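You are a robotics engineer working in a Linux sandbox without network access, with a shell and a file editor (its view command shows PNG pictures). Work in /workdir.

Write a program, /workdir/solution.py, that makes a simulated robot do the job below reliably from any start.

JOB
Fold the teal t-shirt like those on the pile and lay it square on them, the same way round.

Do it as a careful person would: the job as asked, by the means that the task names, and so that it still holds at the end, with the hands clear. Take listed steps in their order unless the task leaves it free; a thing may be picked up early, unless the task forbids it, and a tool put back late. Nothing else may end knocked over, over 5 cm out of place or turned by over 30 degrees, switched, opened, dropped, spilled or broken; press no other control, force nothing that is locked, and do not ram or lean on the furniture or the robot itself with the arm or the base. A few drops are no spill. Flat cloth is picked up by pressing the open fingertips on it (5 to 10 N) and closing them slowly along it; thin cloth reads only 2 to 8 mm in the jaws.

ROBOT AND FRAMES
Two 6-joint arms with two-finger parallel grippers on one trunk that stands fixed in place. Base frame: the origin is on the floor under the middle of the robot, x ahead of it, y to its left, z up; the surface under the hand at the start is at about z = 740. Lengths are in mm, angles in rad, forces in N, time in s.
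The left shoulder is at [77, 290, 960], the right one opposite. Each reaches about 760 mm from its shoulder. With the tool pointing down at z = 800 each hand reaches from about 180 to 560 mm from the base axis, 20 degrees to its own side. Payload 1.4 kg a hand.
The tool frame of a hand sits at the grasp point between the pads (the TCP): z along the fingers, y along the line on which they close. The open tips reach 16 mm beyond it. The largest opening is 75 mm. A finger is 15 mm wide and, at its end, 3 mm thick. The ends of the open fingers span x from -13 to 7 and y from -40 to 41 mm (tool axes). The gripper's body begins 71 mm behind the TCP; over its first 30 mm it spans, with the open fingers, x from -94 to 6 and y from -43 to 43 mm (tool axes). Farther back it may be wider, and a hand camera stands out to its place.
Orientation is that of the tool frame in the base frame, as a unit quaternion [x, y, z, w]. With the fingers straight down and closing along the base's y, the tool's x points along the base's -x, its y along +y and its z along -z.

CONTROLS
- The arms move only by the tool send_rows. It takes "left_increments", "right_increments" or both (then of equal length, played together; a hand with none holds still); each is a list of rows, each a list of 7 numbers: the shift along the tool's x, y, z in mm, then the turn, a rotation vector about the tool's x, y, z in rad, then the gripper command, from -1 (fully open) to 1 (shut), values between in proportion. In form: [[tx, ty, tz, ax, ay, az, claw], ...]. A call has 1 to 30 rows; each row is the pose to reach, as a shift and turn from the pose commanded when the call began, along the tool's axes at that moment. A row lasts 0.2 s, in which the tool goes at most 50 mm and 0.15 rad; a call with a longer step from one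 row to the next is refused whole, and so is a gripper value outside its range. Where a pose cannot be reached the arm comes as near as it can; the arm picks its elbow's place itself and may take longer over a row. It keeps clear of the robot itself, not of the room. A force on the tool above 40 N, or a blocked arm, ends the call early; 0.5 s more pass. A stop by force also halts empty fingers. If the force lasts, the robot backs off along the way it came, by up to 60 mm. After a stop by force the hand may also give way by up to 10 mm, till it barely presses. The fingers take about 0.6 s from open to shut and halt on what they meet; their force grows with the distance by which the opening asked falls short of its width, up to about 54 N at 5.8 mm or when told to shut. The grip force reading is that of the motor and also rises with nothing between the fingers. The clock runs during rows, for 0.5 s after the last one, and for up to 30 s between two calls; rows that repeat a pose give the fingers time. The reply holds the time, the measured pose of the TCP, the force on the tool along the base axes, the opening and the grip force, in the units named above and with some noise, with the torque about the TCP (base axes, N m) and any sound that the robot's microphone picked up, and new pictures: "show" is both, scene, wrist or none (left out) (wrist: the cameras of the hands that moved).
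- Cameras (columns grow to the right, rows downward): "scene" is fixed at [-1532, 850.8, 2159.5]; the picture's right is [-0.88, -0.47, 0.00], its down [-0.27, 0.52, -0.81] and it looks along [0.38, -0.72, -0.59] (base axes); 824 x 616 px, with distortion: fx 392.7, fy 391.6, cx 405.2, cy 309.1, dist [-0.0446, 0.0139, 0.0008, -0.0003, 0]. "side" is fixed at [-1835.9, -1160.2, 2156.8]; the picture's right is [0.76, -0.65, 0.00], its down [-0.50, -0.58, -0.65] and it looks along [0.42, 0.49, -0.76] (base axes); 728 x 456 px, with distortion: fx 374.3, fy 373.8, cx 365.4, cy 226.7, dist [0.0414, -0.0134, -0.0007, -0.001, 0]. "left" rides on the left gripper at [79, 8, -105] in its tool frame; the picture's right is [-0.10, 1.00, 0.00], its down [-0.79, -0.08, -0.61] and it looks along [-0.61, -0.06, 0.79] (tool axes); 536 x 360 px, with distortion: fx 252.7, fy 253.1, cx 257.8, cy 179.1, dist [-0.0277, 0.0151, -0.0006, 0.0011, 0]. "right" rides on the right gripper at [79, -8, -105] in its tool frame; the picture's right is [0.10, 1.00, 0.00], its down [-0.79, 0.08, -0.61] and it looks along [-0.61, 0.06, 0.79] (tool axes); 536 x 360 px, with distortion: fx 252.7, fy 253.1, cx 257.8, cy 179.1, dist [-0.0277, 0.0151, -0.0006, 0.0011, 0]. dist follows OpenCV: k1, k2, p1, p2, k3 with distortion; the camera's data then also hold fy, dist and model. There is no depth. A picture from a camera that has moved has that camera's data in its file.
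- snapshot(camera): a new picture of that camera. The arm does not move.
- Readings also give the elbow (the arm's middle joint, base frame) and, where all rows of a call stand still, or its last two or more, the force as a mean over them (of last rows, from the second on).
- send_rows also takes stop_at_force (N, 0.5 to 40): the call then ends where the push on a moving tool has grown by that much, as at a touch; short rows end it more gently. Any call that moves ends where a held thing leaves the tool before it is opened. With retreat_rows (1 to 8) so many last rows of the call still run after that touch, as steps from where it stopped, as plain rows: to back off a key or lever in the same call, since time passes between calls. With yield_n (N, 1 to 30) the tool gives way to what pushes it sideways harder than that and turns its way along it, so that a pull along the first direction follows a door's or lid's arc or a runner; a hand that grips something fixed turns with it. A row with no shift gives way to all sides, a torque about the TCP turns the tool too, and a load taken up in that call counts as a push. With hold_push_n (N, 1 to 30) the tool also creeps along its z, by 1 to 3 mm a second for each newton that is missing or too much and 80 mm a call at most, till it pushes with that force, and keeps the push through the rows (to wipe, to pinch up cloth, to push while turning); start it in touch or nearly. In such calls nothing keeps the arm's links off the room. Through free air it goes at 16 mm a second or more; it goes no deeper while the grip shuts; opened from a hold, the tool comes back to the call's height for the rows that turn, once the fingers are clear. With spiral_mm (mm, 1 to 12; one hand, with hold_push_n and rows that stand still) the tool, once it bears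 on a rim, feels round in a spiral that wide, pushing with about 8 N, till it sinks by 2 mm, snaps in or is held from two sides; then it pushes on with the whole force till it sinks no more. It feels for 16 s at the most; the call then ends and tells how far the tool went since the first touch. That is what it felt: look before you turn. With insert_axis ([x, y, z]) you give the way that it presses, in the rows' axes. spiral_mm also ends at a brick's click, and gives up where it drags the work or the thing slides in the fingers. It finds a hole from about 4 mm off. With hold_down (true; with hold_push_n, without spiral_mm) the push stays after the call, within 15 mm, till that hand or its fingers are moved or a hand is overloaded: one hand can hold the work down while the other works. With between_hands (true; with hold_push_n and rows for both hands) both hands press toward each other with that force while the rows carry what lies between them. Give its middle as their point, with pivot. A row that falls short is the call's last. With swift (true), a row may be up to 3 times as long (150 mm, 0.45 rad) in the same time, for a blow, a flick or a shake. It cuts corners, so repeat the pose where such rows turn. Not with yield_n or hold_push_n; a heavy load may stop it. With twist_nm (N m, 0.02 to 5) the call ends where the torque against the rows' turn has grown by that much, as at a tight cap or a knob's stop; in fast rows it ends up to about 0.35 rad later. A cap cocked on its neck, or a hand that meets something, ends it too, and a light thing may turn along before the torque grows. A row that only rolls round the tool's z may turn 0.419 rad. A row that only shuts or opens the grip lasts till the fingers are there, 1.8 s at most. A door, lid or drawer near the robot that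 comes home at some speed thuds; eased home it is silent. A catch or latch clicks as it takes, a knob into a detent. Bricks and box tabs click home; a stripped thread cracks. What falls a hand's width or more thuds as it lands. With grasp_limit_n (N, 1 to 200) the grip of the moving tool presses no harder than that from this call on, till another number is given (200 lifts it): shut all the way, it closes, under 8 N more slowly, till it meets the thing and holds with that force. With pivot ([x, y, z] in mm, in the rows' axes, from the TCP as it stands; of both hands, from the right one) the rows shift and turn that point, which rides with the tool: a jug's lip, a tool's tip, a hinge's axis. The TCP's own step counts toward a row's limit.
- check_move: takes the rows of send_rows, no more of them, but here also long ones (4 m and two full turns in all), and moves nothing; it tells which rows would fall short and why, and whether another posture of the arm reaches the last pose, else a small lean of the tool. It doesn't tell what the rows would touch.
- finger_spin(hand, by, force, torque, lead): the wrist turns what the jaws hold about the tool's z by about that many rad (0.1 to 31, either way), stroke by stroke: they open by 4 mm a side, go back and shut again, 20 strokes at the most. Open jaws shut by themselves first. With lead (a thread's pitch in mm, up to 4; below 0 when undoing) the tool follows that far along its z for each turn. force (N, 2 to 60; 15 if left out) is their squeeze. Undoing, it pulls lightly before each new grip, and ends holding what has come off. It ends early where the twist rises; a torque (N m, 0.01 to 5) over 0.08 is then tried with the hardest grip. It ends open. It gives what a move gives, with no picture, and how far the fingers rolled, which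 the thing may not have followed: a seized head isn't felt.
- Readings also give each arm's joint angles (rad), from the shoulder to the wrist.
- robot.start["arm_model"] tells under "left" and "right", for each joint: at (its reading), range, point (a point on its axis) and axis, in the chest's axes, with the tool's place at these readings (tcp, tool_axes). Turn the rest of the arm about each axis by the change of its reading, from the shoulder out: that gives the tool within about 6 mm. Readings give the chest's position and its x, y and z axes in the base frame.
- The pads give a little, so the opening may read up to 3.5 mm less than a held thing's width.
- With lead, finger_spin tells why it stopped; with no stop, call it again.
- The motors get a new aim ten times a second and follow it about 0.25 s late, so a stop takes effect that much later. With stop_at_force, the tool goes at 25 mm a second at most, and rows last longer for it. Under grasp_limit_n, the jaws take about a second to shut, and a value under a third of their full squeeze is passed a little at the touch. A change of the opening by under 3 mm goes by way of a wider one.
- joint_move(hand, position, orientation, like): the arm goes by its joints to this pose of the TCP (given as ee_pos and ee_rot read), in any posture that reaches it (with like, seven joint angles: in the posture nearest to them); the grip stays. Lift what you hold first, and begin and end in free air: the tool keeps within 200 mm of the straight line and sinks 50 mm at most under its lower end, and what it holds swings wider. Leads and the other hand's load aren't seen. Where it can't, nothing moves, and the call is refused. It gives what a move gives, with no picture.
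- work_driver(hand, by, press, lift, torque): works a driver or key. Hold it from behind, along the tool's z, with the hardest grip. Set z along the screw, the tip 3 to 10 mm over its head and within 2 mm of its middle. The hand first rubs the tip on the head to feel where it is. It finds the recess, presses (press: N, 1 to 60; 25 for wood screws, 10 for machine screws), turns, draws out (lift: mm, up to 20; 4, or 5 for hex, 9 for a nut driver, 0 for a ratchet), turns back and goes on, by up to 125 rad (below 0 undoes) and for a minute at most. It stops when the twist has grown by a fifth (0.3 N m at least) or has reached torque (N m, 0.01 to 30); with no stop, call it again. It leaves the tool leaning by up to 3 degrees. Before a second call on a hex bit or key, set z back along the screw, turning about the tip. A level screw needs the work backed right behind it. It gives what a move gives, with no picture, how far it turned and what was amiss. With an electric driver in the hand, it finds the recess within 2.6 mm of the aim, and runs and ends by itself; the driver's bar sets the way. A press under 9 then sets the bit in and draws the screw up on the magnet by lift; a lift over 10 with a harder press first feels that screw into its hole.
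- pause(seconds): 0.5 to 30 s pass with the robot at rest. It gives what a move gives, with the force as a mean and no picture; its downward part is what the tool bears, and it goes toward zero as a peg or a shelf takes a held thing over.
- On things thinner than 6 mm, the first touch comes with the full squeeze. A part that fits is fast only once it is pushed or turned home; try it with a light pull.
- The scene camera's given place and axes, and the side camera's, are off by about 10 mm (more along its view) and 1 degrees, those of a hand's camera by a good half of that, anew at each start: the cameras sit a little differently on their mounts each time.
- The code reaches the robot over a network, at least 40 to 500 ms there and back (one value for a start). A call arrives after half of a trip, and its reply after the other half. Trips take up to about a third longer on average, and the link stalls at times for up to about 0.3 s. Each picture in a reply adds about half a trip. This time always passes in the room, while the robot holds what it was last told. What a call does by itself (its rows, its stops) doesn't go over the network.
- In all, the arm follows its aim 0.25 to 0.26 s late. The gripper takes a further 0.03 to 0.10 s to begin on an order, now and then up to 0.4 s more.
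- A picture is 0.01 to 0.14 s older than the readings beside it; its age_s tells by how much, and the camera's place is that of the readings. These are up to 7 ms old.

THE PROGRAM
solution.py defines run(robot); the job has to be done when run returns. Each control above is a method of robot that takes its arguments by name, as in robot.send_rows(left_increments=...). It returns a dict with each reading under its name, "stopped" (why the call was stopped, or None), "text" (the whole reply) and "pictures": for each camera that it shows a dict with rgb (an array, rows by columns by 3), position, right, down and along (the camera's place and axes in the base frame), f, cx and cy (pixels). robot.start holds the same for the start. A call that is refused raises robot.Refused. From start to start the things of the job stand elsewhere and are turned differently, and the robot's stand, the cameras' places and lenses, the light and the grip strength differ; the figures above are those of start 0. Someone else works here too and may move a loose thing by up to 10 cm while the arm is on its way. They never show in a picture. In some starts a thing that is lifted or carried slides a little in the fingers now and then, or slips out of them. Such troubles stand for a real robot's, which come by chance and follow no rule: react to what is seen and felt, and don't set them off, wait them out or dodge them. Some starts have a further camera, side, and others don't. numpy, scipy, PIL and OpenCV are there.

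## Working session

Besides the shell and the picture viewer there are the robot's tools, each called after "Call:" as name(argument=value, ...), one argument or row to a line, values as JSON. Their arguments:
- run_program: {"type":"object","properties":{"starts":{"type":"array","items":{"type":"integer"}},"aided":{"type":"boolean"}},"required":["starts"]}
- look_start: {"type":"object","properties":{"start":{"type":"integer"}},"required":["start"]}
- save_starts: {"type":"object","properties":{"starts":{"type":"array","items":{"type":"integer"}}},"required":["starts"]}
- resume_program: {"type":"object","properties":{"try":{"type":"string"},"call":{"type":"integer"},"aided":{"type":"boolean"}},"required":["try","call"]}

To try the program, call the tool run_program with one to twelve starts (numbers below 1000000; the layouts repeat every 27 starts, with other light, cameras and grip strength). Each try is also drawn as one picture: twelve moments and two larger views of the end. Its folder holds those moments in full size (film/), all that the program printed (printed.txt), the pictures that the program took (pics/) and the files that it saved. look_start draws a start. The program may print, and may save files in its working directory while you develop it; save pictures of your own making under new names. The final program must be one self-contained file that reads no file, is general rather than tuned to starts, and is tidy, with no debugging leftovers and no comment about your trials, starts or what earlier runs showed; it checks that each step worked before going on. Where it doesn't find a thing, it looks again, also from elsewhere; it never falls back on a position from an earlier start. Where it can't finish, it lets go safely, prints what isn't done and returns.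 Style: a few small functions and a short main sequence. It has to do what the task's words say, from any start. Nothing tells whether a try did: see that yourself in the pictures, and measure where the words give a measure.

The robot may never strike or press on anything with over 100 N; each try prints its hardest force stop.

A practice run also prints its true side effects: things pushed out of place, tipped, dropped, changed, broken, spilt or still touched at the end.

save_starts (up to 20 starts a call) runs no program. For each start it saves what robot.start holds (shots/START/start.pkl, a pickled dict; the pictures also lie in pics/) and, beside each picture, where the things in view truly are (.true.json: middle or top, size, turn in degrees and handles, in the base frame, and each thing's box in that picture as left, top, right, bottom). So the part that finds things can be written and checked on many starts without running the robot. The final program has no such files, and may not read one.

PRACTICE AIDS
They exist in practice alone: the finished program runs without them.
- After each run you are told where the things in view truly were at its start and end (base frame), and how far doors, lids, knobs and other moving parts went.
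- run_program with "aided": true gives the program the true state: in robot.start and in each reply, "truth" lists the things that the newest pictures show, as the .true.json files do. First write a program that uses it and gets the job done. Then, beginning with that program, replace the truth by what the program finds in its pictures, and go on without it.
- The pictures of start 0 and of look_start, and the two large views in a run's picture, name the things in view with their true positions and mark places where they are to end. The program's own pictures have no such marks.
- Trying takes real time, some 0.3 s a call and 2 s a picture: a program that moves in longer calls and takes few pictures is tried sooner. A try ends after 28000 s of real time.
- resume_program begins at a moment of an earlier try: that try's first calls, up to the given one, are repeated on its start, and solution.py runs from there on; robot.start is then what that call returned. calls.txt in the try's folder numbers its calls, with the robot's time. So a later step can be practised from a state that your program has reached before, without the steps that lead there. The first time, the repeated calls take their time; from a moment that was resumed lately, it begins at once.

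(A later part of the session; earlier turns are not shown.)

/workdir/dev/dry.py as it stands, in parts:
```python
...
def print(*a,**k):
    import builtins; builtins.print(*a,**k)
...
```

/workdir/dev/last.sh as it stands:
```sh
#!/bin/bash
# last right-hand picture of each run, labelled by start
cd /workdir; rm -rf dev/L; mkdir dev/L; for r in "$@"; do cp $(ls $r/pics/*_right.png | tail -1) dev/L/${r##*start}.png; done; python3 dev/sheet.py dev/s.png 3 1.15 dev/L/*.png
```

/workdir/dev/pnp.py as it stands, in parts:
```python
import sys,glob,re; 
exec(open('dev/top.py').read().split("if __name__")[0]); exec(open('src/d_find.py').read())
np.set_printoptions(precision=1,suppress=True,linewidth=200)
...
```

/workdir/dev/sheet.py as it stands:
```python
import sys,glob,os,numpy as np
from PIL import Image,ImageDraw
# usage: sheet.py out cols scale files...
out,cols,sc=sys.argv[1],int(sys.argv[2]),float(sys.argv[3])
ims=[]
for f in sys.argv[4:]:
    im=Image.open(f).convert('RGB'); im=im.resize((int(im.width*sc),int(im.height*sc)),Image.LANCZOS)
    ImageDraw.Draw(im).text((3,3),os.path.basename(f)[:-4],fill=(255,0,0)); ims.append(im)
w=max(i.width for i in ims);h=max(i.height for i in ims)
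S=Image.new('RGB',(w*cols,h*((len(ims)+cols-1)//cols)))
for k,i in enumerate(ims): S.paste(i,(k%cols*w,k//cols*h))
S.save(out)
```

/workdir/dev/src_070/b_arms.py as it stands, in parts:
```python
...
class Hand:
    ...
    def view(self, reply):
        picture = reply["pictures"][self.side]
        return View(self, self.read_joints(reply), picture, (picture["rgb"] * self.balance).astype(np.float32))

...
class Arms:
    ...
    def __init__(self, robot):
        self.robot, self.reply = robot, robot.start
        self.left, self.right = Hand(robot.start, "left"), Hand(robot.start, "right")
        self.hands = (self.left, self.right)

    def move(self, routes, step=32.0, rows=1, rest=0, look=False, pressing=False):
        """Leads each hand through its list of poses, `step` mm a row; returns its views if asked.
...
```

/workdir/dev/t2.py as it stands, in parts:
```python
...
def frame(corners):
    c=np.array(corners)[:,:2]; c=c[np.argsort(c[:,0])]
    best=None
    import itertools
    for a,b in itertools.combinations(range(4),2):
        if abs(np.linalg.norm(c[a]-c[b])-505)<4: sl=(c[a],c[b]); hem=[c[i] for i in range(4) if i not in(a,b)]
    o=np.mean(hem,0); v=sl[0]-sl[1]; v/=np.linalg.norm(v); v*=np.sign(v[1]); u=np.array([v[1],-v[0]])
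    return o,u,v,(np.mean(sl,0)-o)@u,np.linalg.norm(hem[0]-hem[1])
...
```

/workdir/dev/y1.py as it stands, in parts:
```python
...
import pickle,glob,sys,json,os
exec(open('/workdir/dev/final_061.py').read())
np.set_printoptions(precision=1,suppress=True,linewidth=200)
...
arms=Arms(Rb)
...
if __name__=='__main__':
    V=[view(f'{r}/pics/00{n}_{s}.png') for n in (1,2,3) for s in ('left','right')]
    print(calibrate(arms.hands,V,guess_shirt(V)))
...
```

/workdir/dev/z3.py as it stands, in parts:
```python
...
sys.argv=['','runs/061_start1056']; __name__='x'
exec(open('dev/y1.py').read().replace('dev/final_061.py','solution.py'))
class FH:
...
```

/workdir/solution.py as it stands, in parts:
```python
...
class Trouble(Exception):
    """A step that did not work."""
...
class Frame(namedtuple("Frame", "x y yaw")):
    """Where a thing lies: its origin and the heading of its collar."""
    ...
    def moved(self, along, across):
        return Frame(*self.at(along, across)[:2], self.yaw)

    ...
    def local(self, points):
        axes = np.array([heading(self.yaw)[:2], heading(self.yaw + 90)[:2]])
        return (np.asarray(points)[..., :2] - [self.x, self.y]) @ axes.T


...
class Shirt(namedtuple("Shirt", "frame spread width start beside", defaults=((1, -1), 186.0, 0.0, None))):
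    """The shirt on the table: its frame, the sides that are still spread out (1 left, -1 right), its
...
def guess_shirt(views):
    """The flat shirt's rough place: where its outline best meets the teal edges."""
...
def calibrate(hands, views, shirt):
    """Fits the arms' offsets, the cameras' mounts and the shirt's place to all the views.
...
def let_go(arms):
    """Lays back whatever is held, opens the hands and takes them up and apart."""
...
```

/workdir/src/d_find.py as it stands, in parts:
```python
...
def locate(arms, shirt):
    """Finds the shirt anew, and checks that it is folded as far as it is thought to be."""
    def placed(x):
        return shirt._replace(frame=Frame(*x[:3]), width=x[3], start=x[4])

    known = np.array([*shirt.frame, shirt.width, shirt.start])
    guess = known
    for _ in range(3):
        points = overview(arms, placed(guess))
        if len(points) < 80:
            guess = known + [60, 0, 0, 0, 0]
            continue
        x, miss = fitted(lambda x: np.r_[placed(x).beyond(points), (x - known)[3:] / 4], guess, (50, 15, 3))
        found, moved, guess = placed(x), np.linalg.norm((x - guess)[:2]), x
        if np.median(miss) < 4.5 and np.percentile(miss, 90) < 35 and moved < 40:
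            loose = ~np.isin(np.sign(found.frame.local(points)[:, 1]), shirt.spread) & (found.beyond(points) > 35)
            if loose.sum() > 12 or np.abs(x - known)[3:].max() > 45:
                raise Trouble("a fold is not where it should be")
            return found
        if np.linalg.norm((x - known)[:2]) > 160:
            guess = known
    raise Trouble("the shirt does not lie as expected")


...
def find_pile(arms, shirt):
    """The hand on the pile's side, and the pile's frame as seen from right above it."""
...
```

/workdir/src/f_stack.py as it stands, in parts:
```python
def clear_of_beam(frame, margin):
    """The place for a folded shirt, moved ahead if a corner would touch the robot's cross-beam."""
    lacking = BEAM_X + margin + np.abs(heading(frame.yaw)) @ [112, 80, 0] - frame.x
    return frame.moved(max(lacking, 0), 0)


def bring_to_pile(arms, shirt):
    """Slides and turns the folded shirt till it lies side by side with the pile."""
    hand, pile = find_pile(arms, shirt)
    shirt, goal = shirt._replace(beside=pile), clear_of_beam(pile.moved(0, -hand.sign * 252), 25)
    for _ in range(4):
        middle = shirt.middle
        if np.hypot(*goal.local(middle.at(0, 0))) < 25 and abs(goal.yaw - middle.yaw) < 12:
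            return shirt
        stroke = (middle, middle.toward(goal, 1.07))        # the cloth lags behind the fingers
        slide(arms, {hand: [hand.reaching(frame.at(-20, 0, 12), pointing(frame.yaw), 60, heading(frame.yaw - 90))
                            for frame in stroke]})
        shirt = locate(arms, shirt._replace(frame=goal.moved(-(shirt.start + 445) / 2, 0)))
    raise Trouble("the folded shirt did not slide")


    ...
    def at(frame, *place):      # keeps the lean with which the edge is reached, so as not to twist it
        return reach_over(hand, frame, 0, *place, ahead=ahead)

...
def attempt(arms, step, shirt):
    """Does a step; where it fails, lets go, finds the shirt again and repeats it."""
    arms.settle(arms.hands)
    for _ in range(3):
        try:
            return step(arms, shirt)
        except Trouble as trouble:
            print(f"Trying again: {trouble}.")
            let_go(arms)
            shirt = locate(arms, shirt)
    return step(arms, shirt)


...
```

View /workdir/dev/s.png

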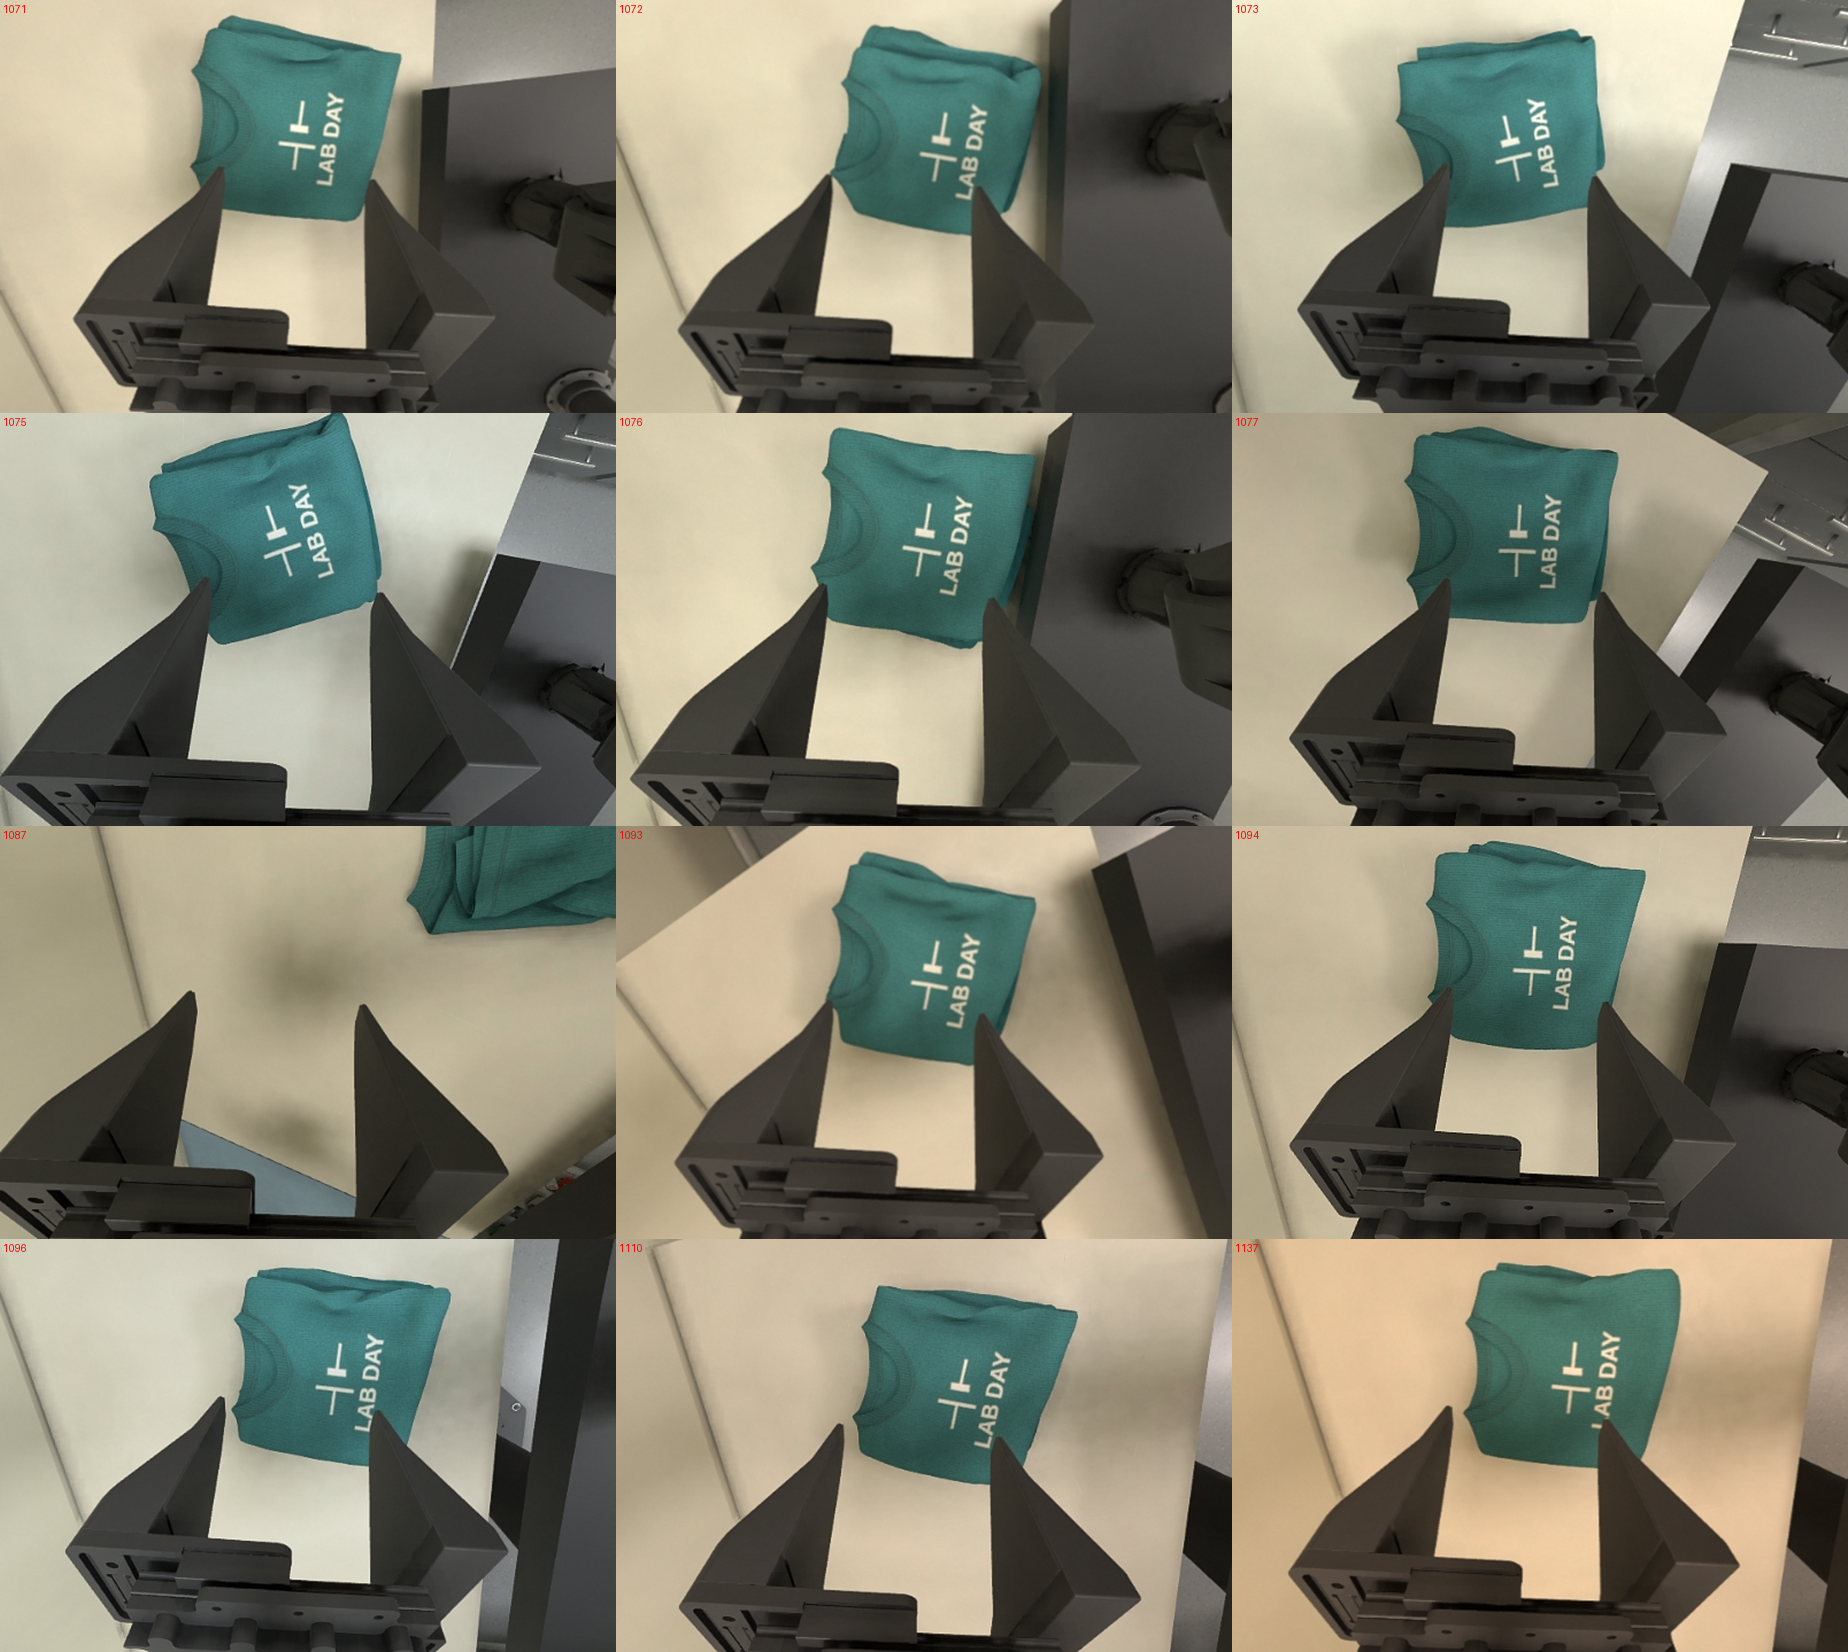

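View /workdir/dev/t.png

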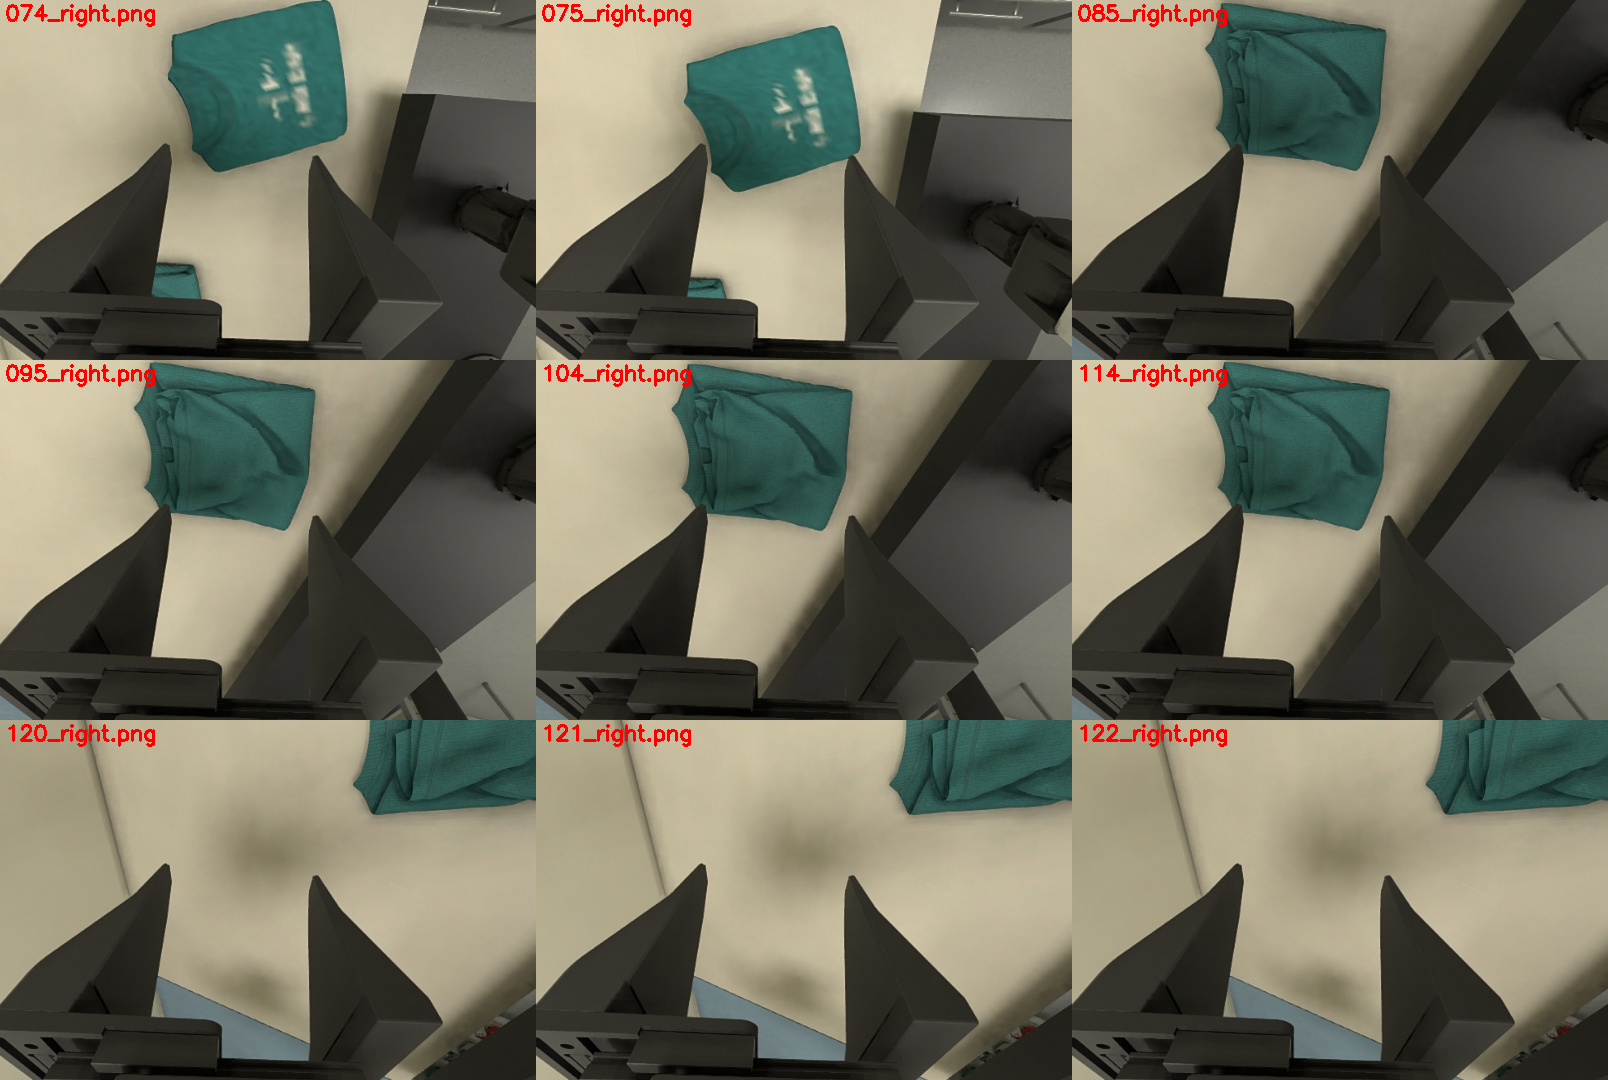

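```bash
cd /workdir; cp -r src dev/src_071; cat > dev/z4.py <<'EOF'
import sys
sys.argv=['','runs/072_start1087']; __name__='x'
exec(open('dev/y1.py').read().replace('dev/final_061.py','dev/final_071.py'))
V=[view(f'{r}/pics/00{n}_{s}.png') for n in (1,2,3) for s in ('left','right')]
calibrate(arms.hands,V,guess_shirt(V)); Q=[]
look_down=lambda *a: view(r+'/pics/%s_right.png'%(Q.pop(0) if len(Q)>1 else Q[0]))
Q[:]=['072']; s=locate(arms,Shirt(Frame(214,-8,0),(),190,225)); Q[:]=['074','075']; pile=find_pile(arms,s)[1]
goal=clear_of_beam(pile.moved(0,252),25); print(np.array(pile),np.array(goal))
for n in ('085','095','104','114'):
    Q[:]=[n]; s=locate(arms,s._replace(beside=pile,frame=goal.moved(-(s.start+445)/2,0))); print(n,goal.local(s.middle.at(0,0)),round(s.frame.yaw-goal.yaw),pile.local(s.middle.at(0,0)),round(s.width),round(s.start))
EOF
timeout 40 python3 dev/z4.py
python3 - <<'EOF'
p='src/f_stack.py'; s=open(p).read()
s=s.replace('''    for _ in range(4):
        middle = shirt.middle
        if np.hypot(*goal.local(middle.at(0, 0))) < 25 and abs(goal.yaw - middle.yaw) < 12:''','''    for off, askew in ((25, 12), (25, 12), (40, 16), (50, 20), (50, 20)):       # short strokes hardly move it
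        middle = shirt.middle
        if np.hypot(*goal.local(middle.at(0, 0))) < off and abs(goal.yaw - middle.yaw) < askew:''')
s=s.replace('''            let_go(arms)
            shirt = locate(arms, shirt)''','''            let_go(arms)
            shirt = locate(arms, arms.last_seen or shirt)''')
open(p,'w').write(s)
p='src/d_find.py'; s=open(p).read()
s=s.replace('''                raise Trouble("a fold is not where it should be")
            return found''','''                raise Trouble("a fold is not where it should be")
            arms.last_seen = found
            return found''')
open(p,'w').write(s)
p='src/b_arms.py'; s=open(p).read()
s=s.replace('''        self.hands = (self.left, self.right)
''','''        self.hands = (self.left, self.right)
        self.last_seen = None           # the shirt as the hands' cameras last found it
''')
open(p,'w').write(s)
EOF
dev/final.sh; cp solution.py dev/final_073.py; diff dev/final_071.py solution.py
```

```text
[ 357.1 -419.8   18.9] [ 319.4 -166.3   18.9]
085 [26.2 -0.4] -2 [ 72.8 251.6] 192 218
095 [25.9 -0.2] -2 [ 72.4 251.8] 192 218
104 [25.6 -0.3] -2 [ 72.2 251.7] 192 217
114 [25.7 -0. ] -2 [ 72.2 252. ] 191 217
897 solution.py
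dc39f23bafabe698ab85fb2225ed768f  solution.py
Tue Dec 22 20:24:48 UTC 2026
258a259
>         self.last_seen = None           # the shirt as the hands' cameras last found it
546a548
>             arms.last_seen = found
795c797
<     for _ in range(4):
---
>     for off, askew in ((25, 12), (25, 12), (40, 16), (50, 20), (50, 20)):       # short strokes hardly move it
797c799
<         if np.hypot(*goal.local(middle.at(0, 0))) < 25 and abs(goal.yaw - middle.yaw) < 12:
---
>         if np.hypot(*goal.local(middle.at(0, 0))) < off and abs(goal.yaw - middle.yaw) < askew:
879c881
<             shirt = locate(arms, shirt)
---
>             shirt = locate(arms, arms.last_seen or shirt)
```

Call:
run_program(
  starts=[1063,1074,1078,1080,1085,1089,1092,1097,1114,1141],
)

```text
start 1063: the program ran to its end; ended at 226 s after 89 calls; force stops 0; side effects: none; picture: runs/074_start1063/film.png
truly, at the start (base frame, mm): teal t-shirt middle [437.0, 91.0, 742.0]; folded teal t-shirt middle [339.0, -372.0, 792.0], turned -114.0 degrees; folded teal t-shirt middle [346.0, -376.0, 771.0], turned -113.0 degrees; folded teal t-shirt middle [342.0, -366.0, 750.0], turned -116.0 degrees
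truly, at the end (base frame, mm): teal t-shirt middle [333.0, -365.0, 814.0]; folded teal t-shirt middle [335.0, -382.0, 792.0], turned -113.0 degrees; folded teal t-shirt middle [345.0, -376.0, 771.0], turned -113.0 degrees; folded teal t-shirt middle [342.0, -366.0, 750.0], turned -116.0 degrees

start 1074: the program ran to its end; ended at 202 s after 90 calls; force stops 0; side effects: none; picture: runs/074_start1074/film.png
truly, at the start (base frame, mm): teal t-shirt middle [464.0, -8.0, 742.0]; folded teal t-shirt middle [451.0, -473.0, 792.0], turned -107.0 degrees; folded teal t-shirt middle [459.0, -481.0, 771.0], turned -106.0 degrees; folded teal t-shirt middle [454.0, -472.0, 750.0], turned -109.0 degrees
truly, at the end (base frame, mm): teal t-shirt middle [448.0, -475.0, 816.0]; folded teal t-shirt middle [450.0, -478.0, 792.0], turned -108.0 degrees; folded teal t-shirt middle [459.0, -481.0, 771.0], turned -106.0 degrees; folded teal t-shirt middle [454.0, -472.0, 750.0], turned -109.0 degrees

start 1078: the program ran to its end; ended at 197 s after 88 calls; force stops 0; side effects: none; picture: runs/074_start1078/film.png
truly, at the start (base frame, mm): teal t-shirt middle [443.0, 22.0, 742.0]; folded teal t-shirt middle [356.0, -409.0, 792.0], turned -95.0 degrees; folded teal t-shirt middle [366.0, -415.0, 771.0], turned -94.0 degrees; folded teal t-shirt middle [360.0, -412.0, 750.0], turned -97.0 degrees
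truly, at the end (base frame, mm): teal t-shirt middle [355.0, -414.0, 813.0]; folded teal t-shirt middle [356.0, -413.0, 792.0], turned -95.0 degrees; folded teal t-shirt middle [366.0, -416.0, 771.0], turned -94.0 degrees; folded teal t-shirt middle [360.0, -412.0, 750.0], turned -97.0 degrees

start 1080: the program ran to its end; ended at 202 s after 87 calls; force stops 0; side effects: none; picture: runs/074_start1080/film.png
truly, at the start (base frame, mm): teal t-shirt middle [437.0, 44.0, 742.0]; folded teal t-shirt middle [410.0, -393.0, 792.0], turned -72.0 degrees; folded teal t-shirt middle [421.0, -392.0, 771.0], turned -71.0 degrees; folded teal t-shirt middle [413.0, -387.0, 750.0], turned -73.0 degrees
truly, at the end (base frame, mm): teal t-shirt middle [411.0, -405.0, 815.0]; folded teal t-shirt middle [412.0, -399.0, 792.0], turned -72.0 degrees; folded teal t-shirt middle [421.0, -392.0, 771.0], turned -71.0 degrees; folded teal t-shirt middle [413.0, -387.0, 750.0], turned -73.0 degrees

start 1085: the program ran to its end; ended at 203 s after 88 calls; force stops 0; side effects: none; picture: runs/074_start1085/film.png
truly, at the start (base frame, mm): teal t-shirt middle [447.0, 59.0, 742.0]; folded teal t-shirt middle [376.0, -410.0, 792.0], turned -116.0 degrees; folded teal t-shirt middle [383.0, -413.0, 771.0], turned -115.0 degrees; folded teal t-shirt middle [379.0, -404.0, 750.0], turned -117.0 degrees
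truly, at the end (base frame, mm): teal t-shirt middle [364.0, -414.0, 814.0]; folded teal t-shirt middle [373.0, -417.0, 792.0], turned -114.0 degrees; folded teal t-shirt middle [383.0, -413.0, 771.0], turned -115.0 degrees; folded teal t-shirt middle [379.0, -404.0, 750.0], turned -117.0 degrees

start 1089: the program ran to its end; ended at 180 s after 81 calls; force stops 0; side effects: none; picture: runs/074_start1089/film.png
truly, at the start (base frame, mm): teal t-shirt middle [481.0, 97.0, 742.0]; folded teal t-shirt middle [460.0, -331.0, 792.0], turned -86.0 degrees; folded teal t-shirt middle [473.0, -328.0, 771.0], turned -85.0 degrees; folded teal t-shirt middle [466.0, -325.0, 750.0], turned -88.0 degrees
truly, at the end (base frame, mm): teal t-shirt middle [449.0, -345.0, 814.0]; folded teal t-shirt middle [456.0, -341.0, 792.0], turned -90.0 degrees; folded teal t-shirt middle [472.0, -329.0, 771.0], turned -85.0 degrees; folded teal t-shirt middle [466.0, -326.0, 750.0], turned -88.0 degrees

start 1092: the program ran to its end; ended at 224 s after 89 calls; force stops 1, the hardest at 40 N; side effects: none; picture: runs/074_start1092/film.png
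truly, at the start (base frame, mm): teal t-shirt middle [443.0, 75.0, 742.0]; folded teal t-shirt middle [417.0, -407.0, 792.0], turned -85.0 degrees; folded teal t-shirt middle [430.0, -403.0, 771.0], turned -83.0 degrees; folded teal t-shirt middle [423.0, -400.0, 750.0], turned -86.0 degrees
truly, at the end (base frame, mm): teal t-shirt middle [414.0, -408.0, 814.0]; folded teal t-shirt middle [419.0, -418.0, 792.0], turned -84.0 degrees; folded teal t-shirt middle [430.0, -403.0, 771.0], turned -83.0 degrees; folded teal t-shirt middle [423.0, -400.0, 750.0], turned -86.0 degrees

start 1097: the program ran to its end; ended at 186 s after 81 calls; force stops 0; side effects: none; picture: runs/074_start1097/film.png
truly, at the start (base frame, mm): teal t-shirt middle [451.0, 56.0, 742.0]; folded teal t-shirt middle [381.0, -382.0, 792.0], turned -66.0 degrees; folded teal t-shirt middle [391.0, -384.0, 771.0], turned -65.0 degrees; folded teal t-shirt middle [384.0, -380.0, 750.0], turned -67.0 degrees
truly, at the end (base frame, mm): teal t-shirt middle [386.0, -387.0, 814.0]; folded teal t-shirt middle [383.0, -385.0, 792.0], turned -65.0 degrees; folded teal t-shirt middle [392.0, -384.0, 771.0], turned -65.0 degrees

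start 1114: the program ran to its end; ended at 202 s after 82 calls; force stops 0; side effects: none; picture: runs/074_start1114/film.png
truly, at the start (base frame, mm): teal t-shirt middle [455.0, 62.0, 742.0]; folded teal t-shirt middle [353.0, -419.0, 792.0], turned -72.0 degrees; folded teal t-shirt middle [364.0, -417.0, 771.0], turned -71.0 degrees; folded teal t-shirt middle [357.0, -412.0, 750.0], turned -74.0 degrees
truly, at the end (base frame, mm): teal t-shirt middle [361.0, -430.0, 815.0]; folded teal t-shirt middle [355.0, -426.0, 792.0], turned -72.0 degrees; folded teal t-shirt middle [364.0, -417.0, 771.0], turned -71.0 degrees; folded teal t-shirt middle [357.0, -412.0, 750.0], turned -74.0 degrees

start 1141: the program ran to its end; ended at 177 s after 77 calls; force stops 0; side effects: none; picture: runs/074_start1141/film.png
truly, at the start (base frame, mm): teal t-shirt middle [455.0, 62.0, 742.0]; folded teal t-shirt middle [353.0, -419.0, 792.0], turned -72.0 degrees; folded teal t-shirt middle [364.0, -417.0, 771.0], turned -71.0 degrees; folded teal t-shirt middle [357.0, -412.0, 750.0], turned -74.0 degrees
truly, at the end (base frame, mm): teal t-shirt middle [355.0, -428.0, 814.0]; folded teal t-shirt middle [354.0, -423.0, 792.0], turned -72.0 degrees; folded teal t-shirt middle [364.0, -417.0, 771.0], turned -71.0 degrees; folded teal t-shirt middle [357.0, -412.0, 750.0], turned -74.0 degrees
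```

```bash
cd /workdir; md5sum solution.py dev/final_073.py; dev/last.sh runs/074_*; grep -nE "open\(|pickle|imwrite|truth" solution.py; ls runs/074_start1092/pics | grep png | tr '\n' ' '
```

```text
dc39f23bafabe698ab85fb2225ed768f  solution.py
dc39f23bafabe698ab85fb2225ed768f  dev/final_073.py
000_left.png 000_right.png 000_scene.png 000_side.png 001_left.png 001_right.png 002_left.png 002_right.png 004_left.png 004_right.png 007_left.png 016_right.png 031_left.png 031_right.png 032_left.png 032_right.png 035_right.png 047_left.png 061_left.png 061_right.png 062_left.png 062_right.png 066_left.png 066_right.png 075_left.png 075_right.png 085_left.png 085_right.png 086_left.png 086_right.png 088_left.png 088_right.png 098_left.png 098_right.png 099_left.png 099_right.png 100_left.png 100_right.png 103_right.png 117_left.png 117_right.png 
```

View /workdir/dev/s.png

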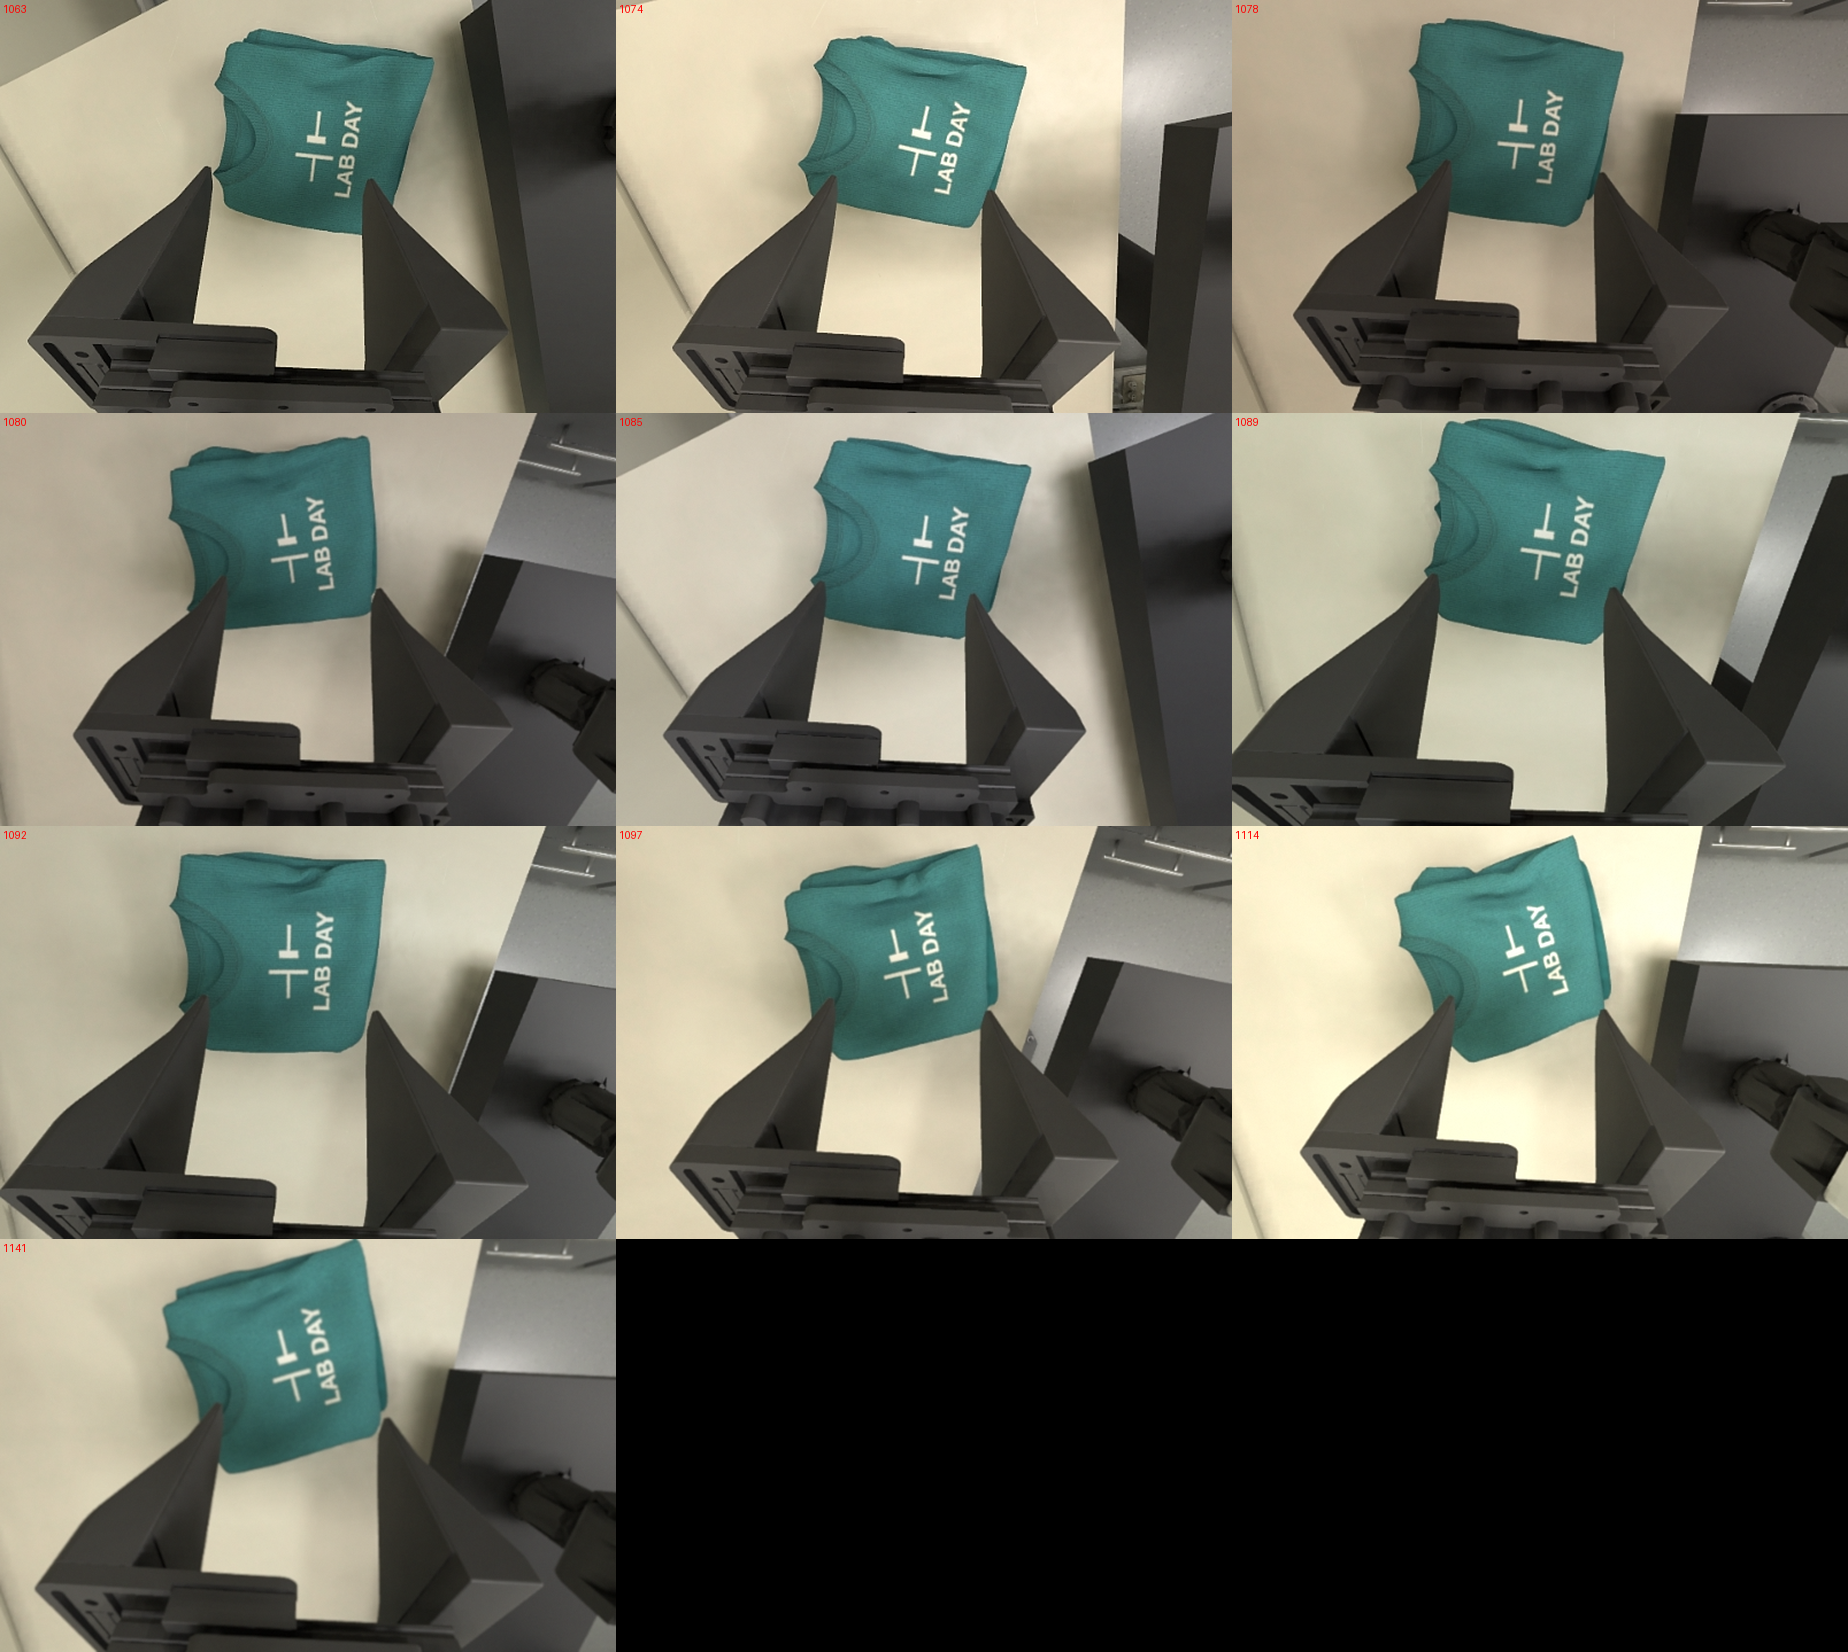

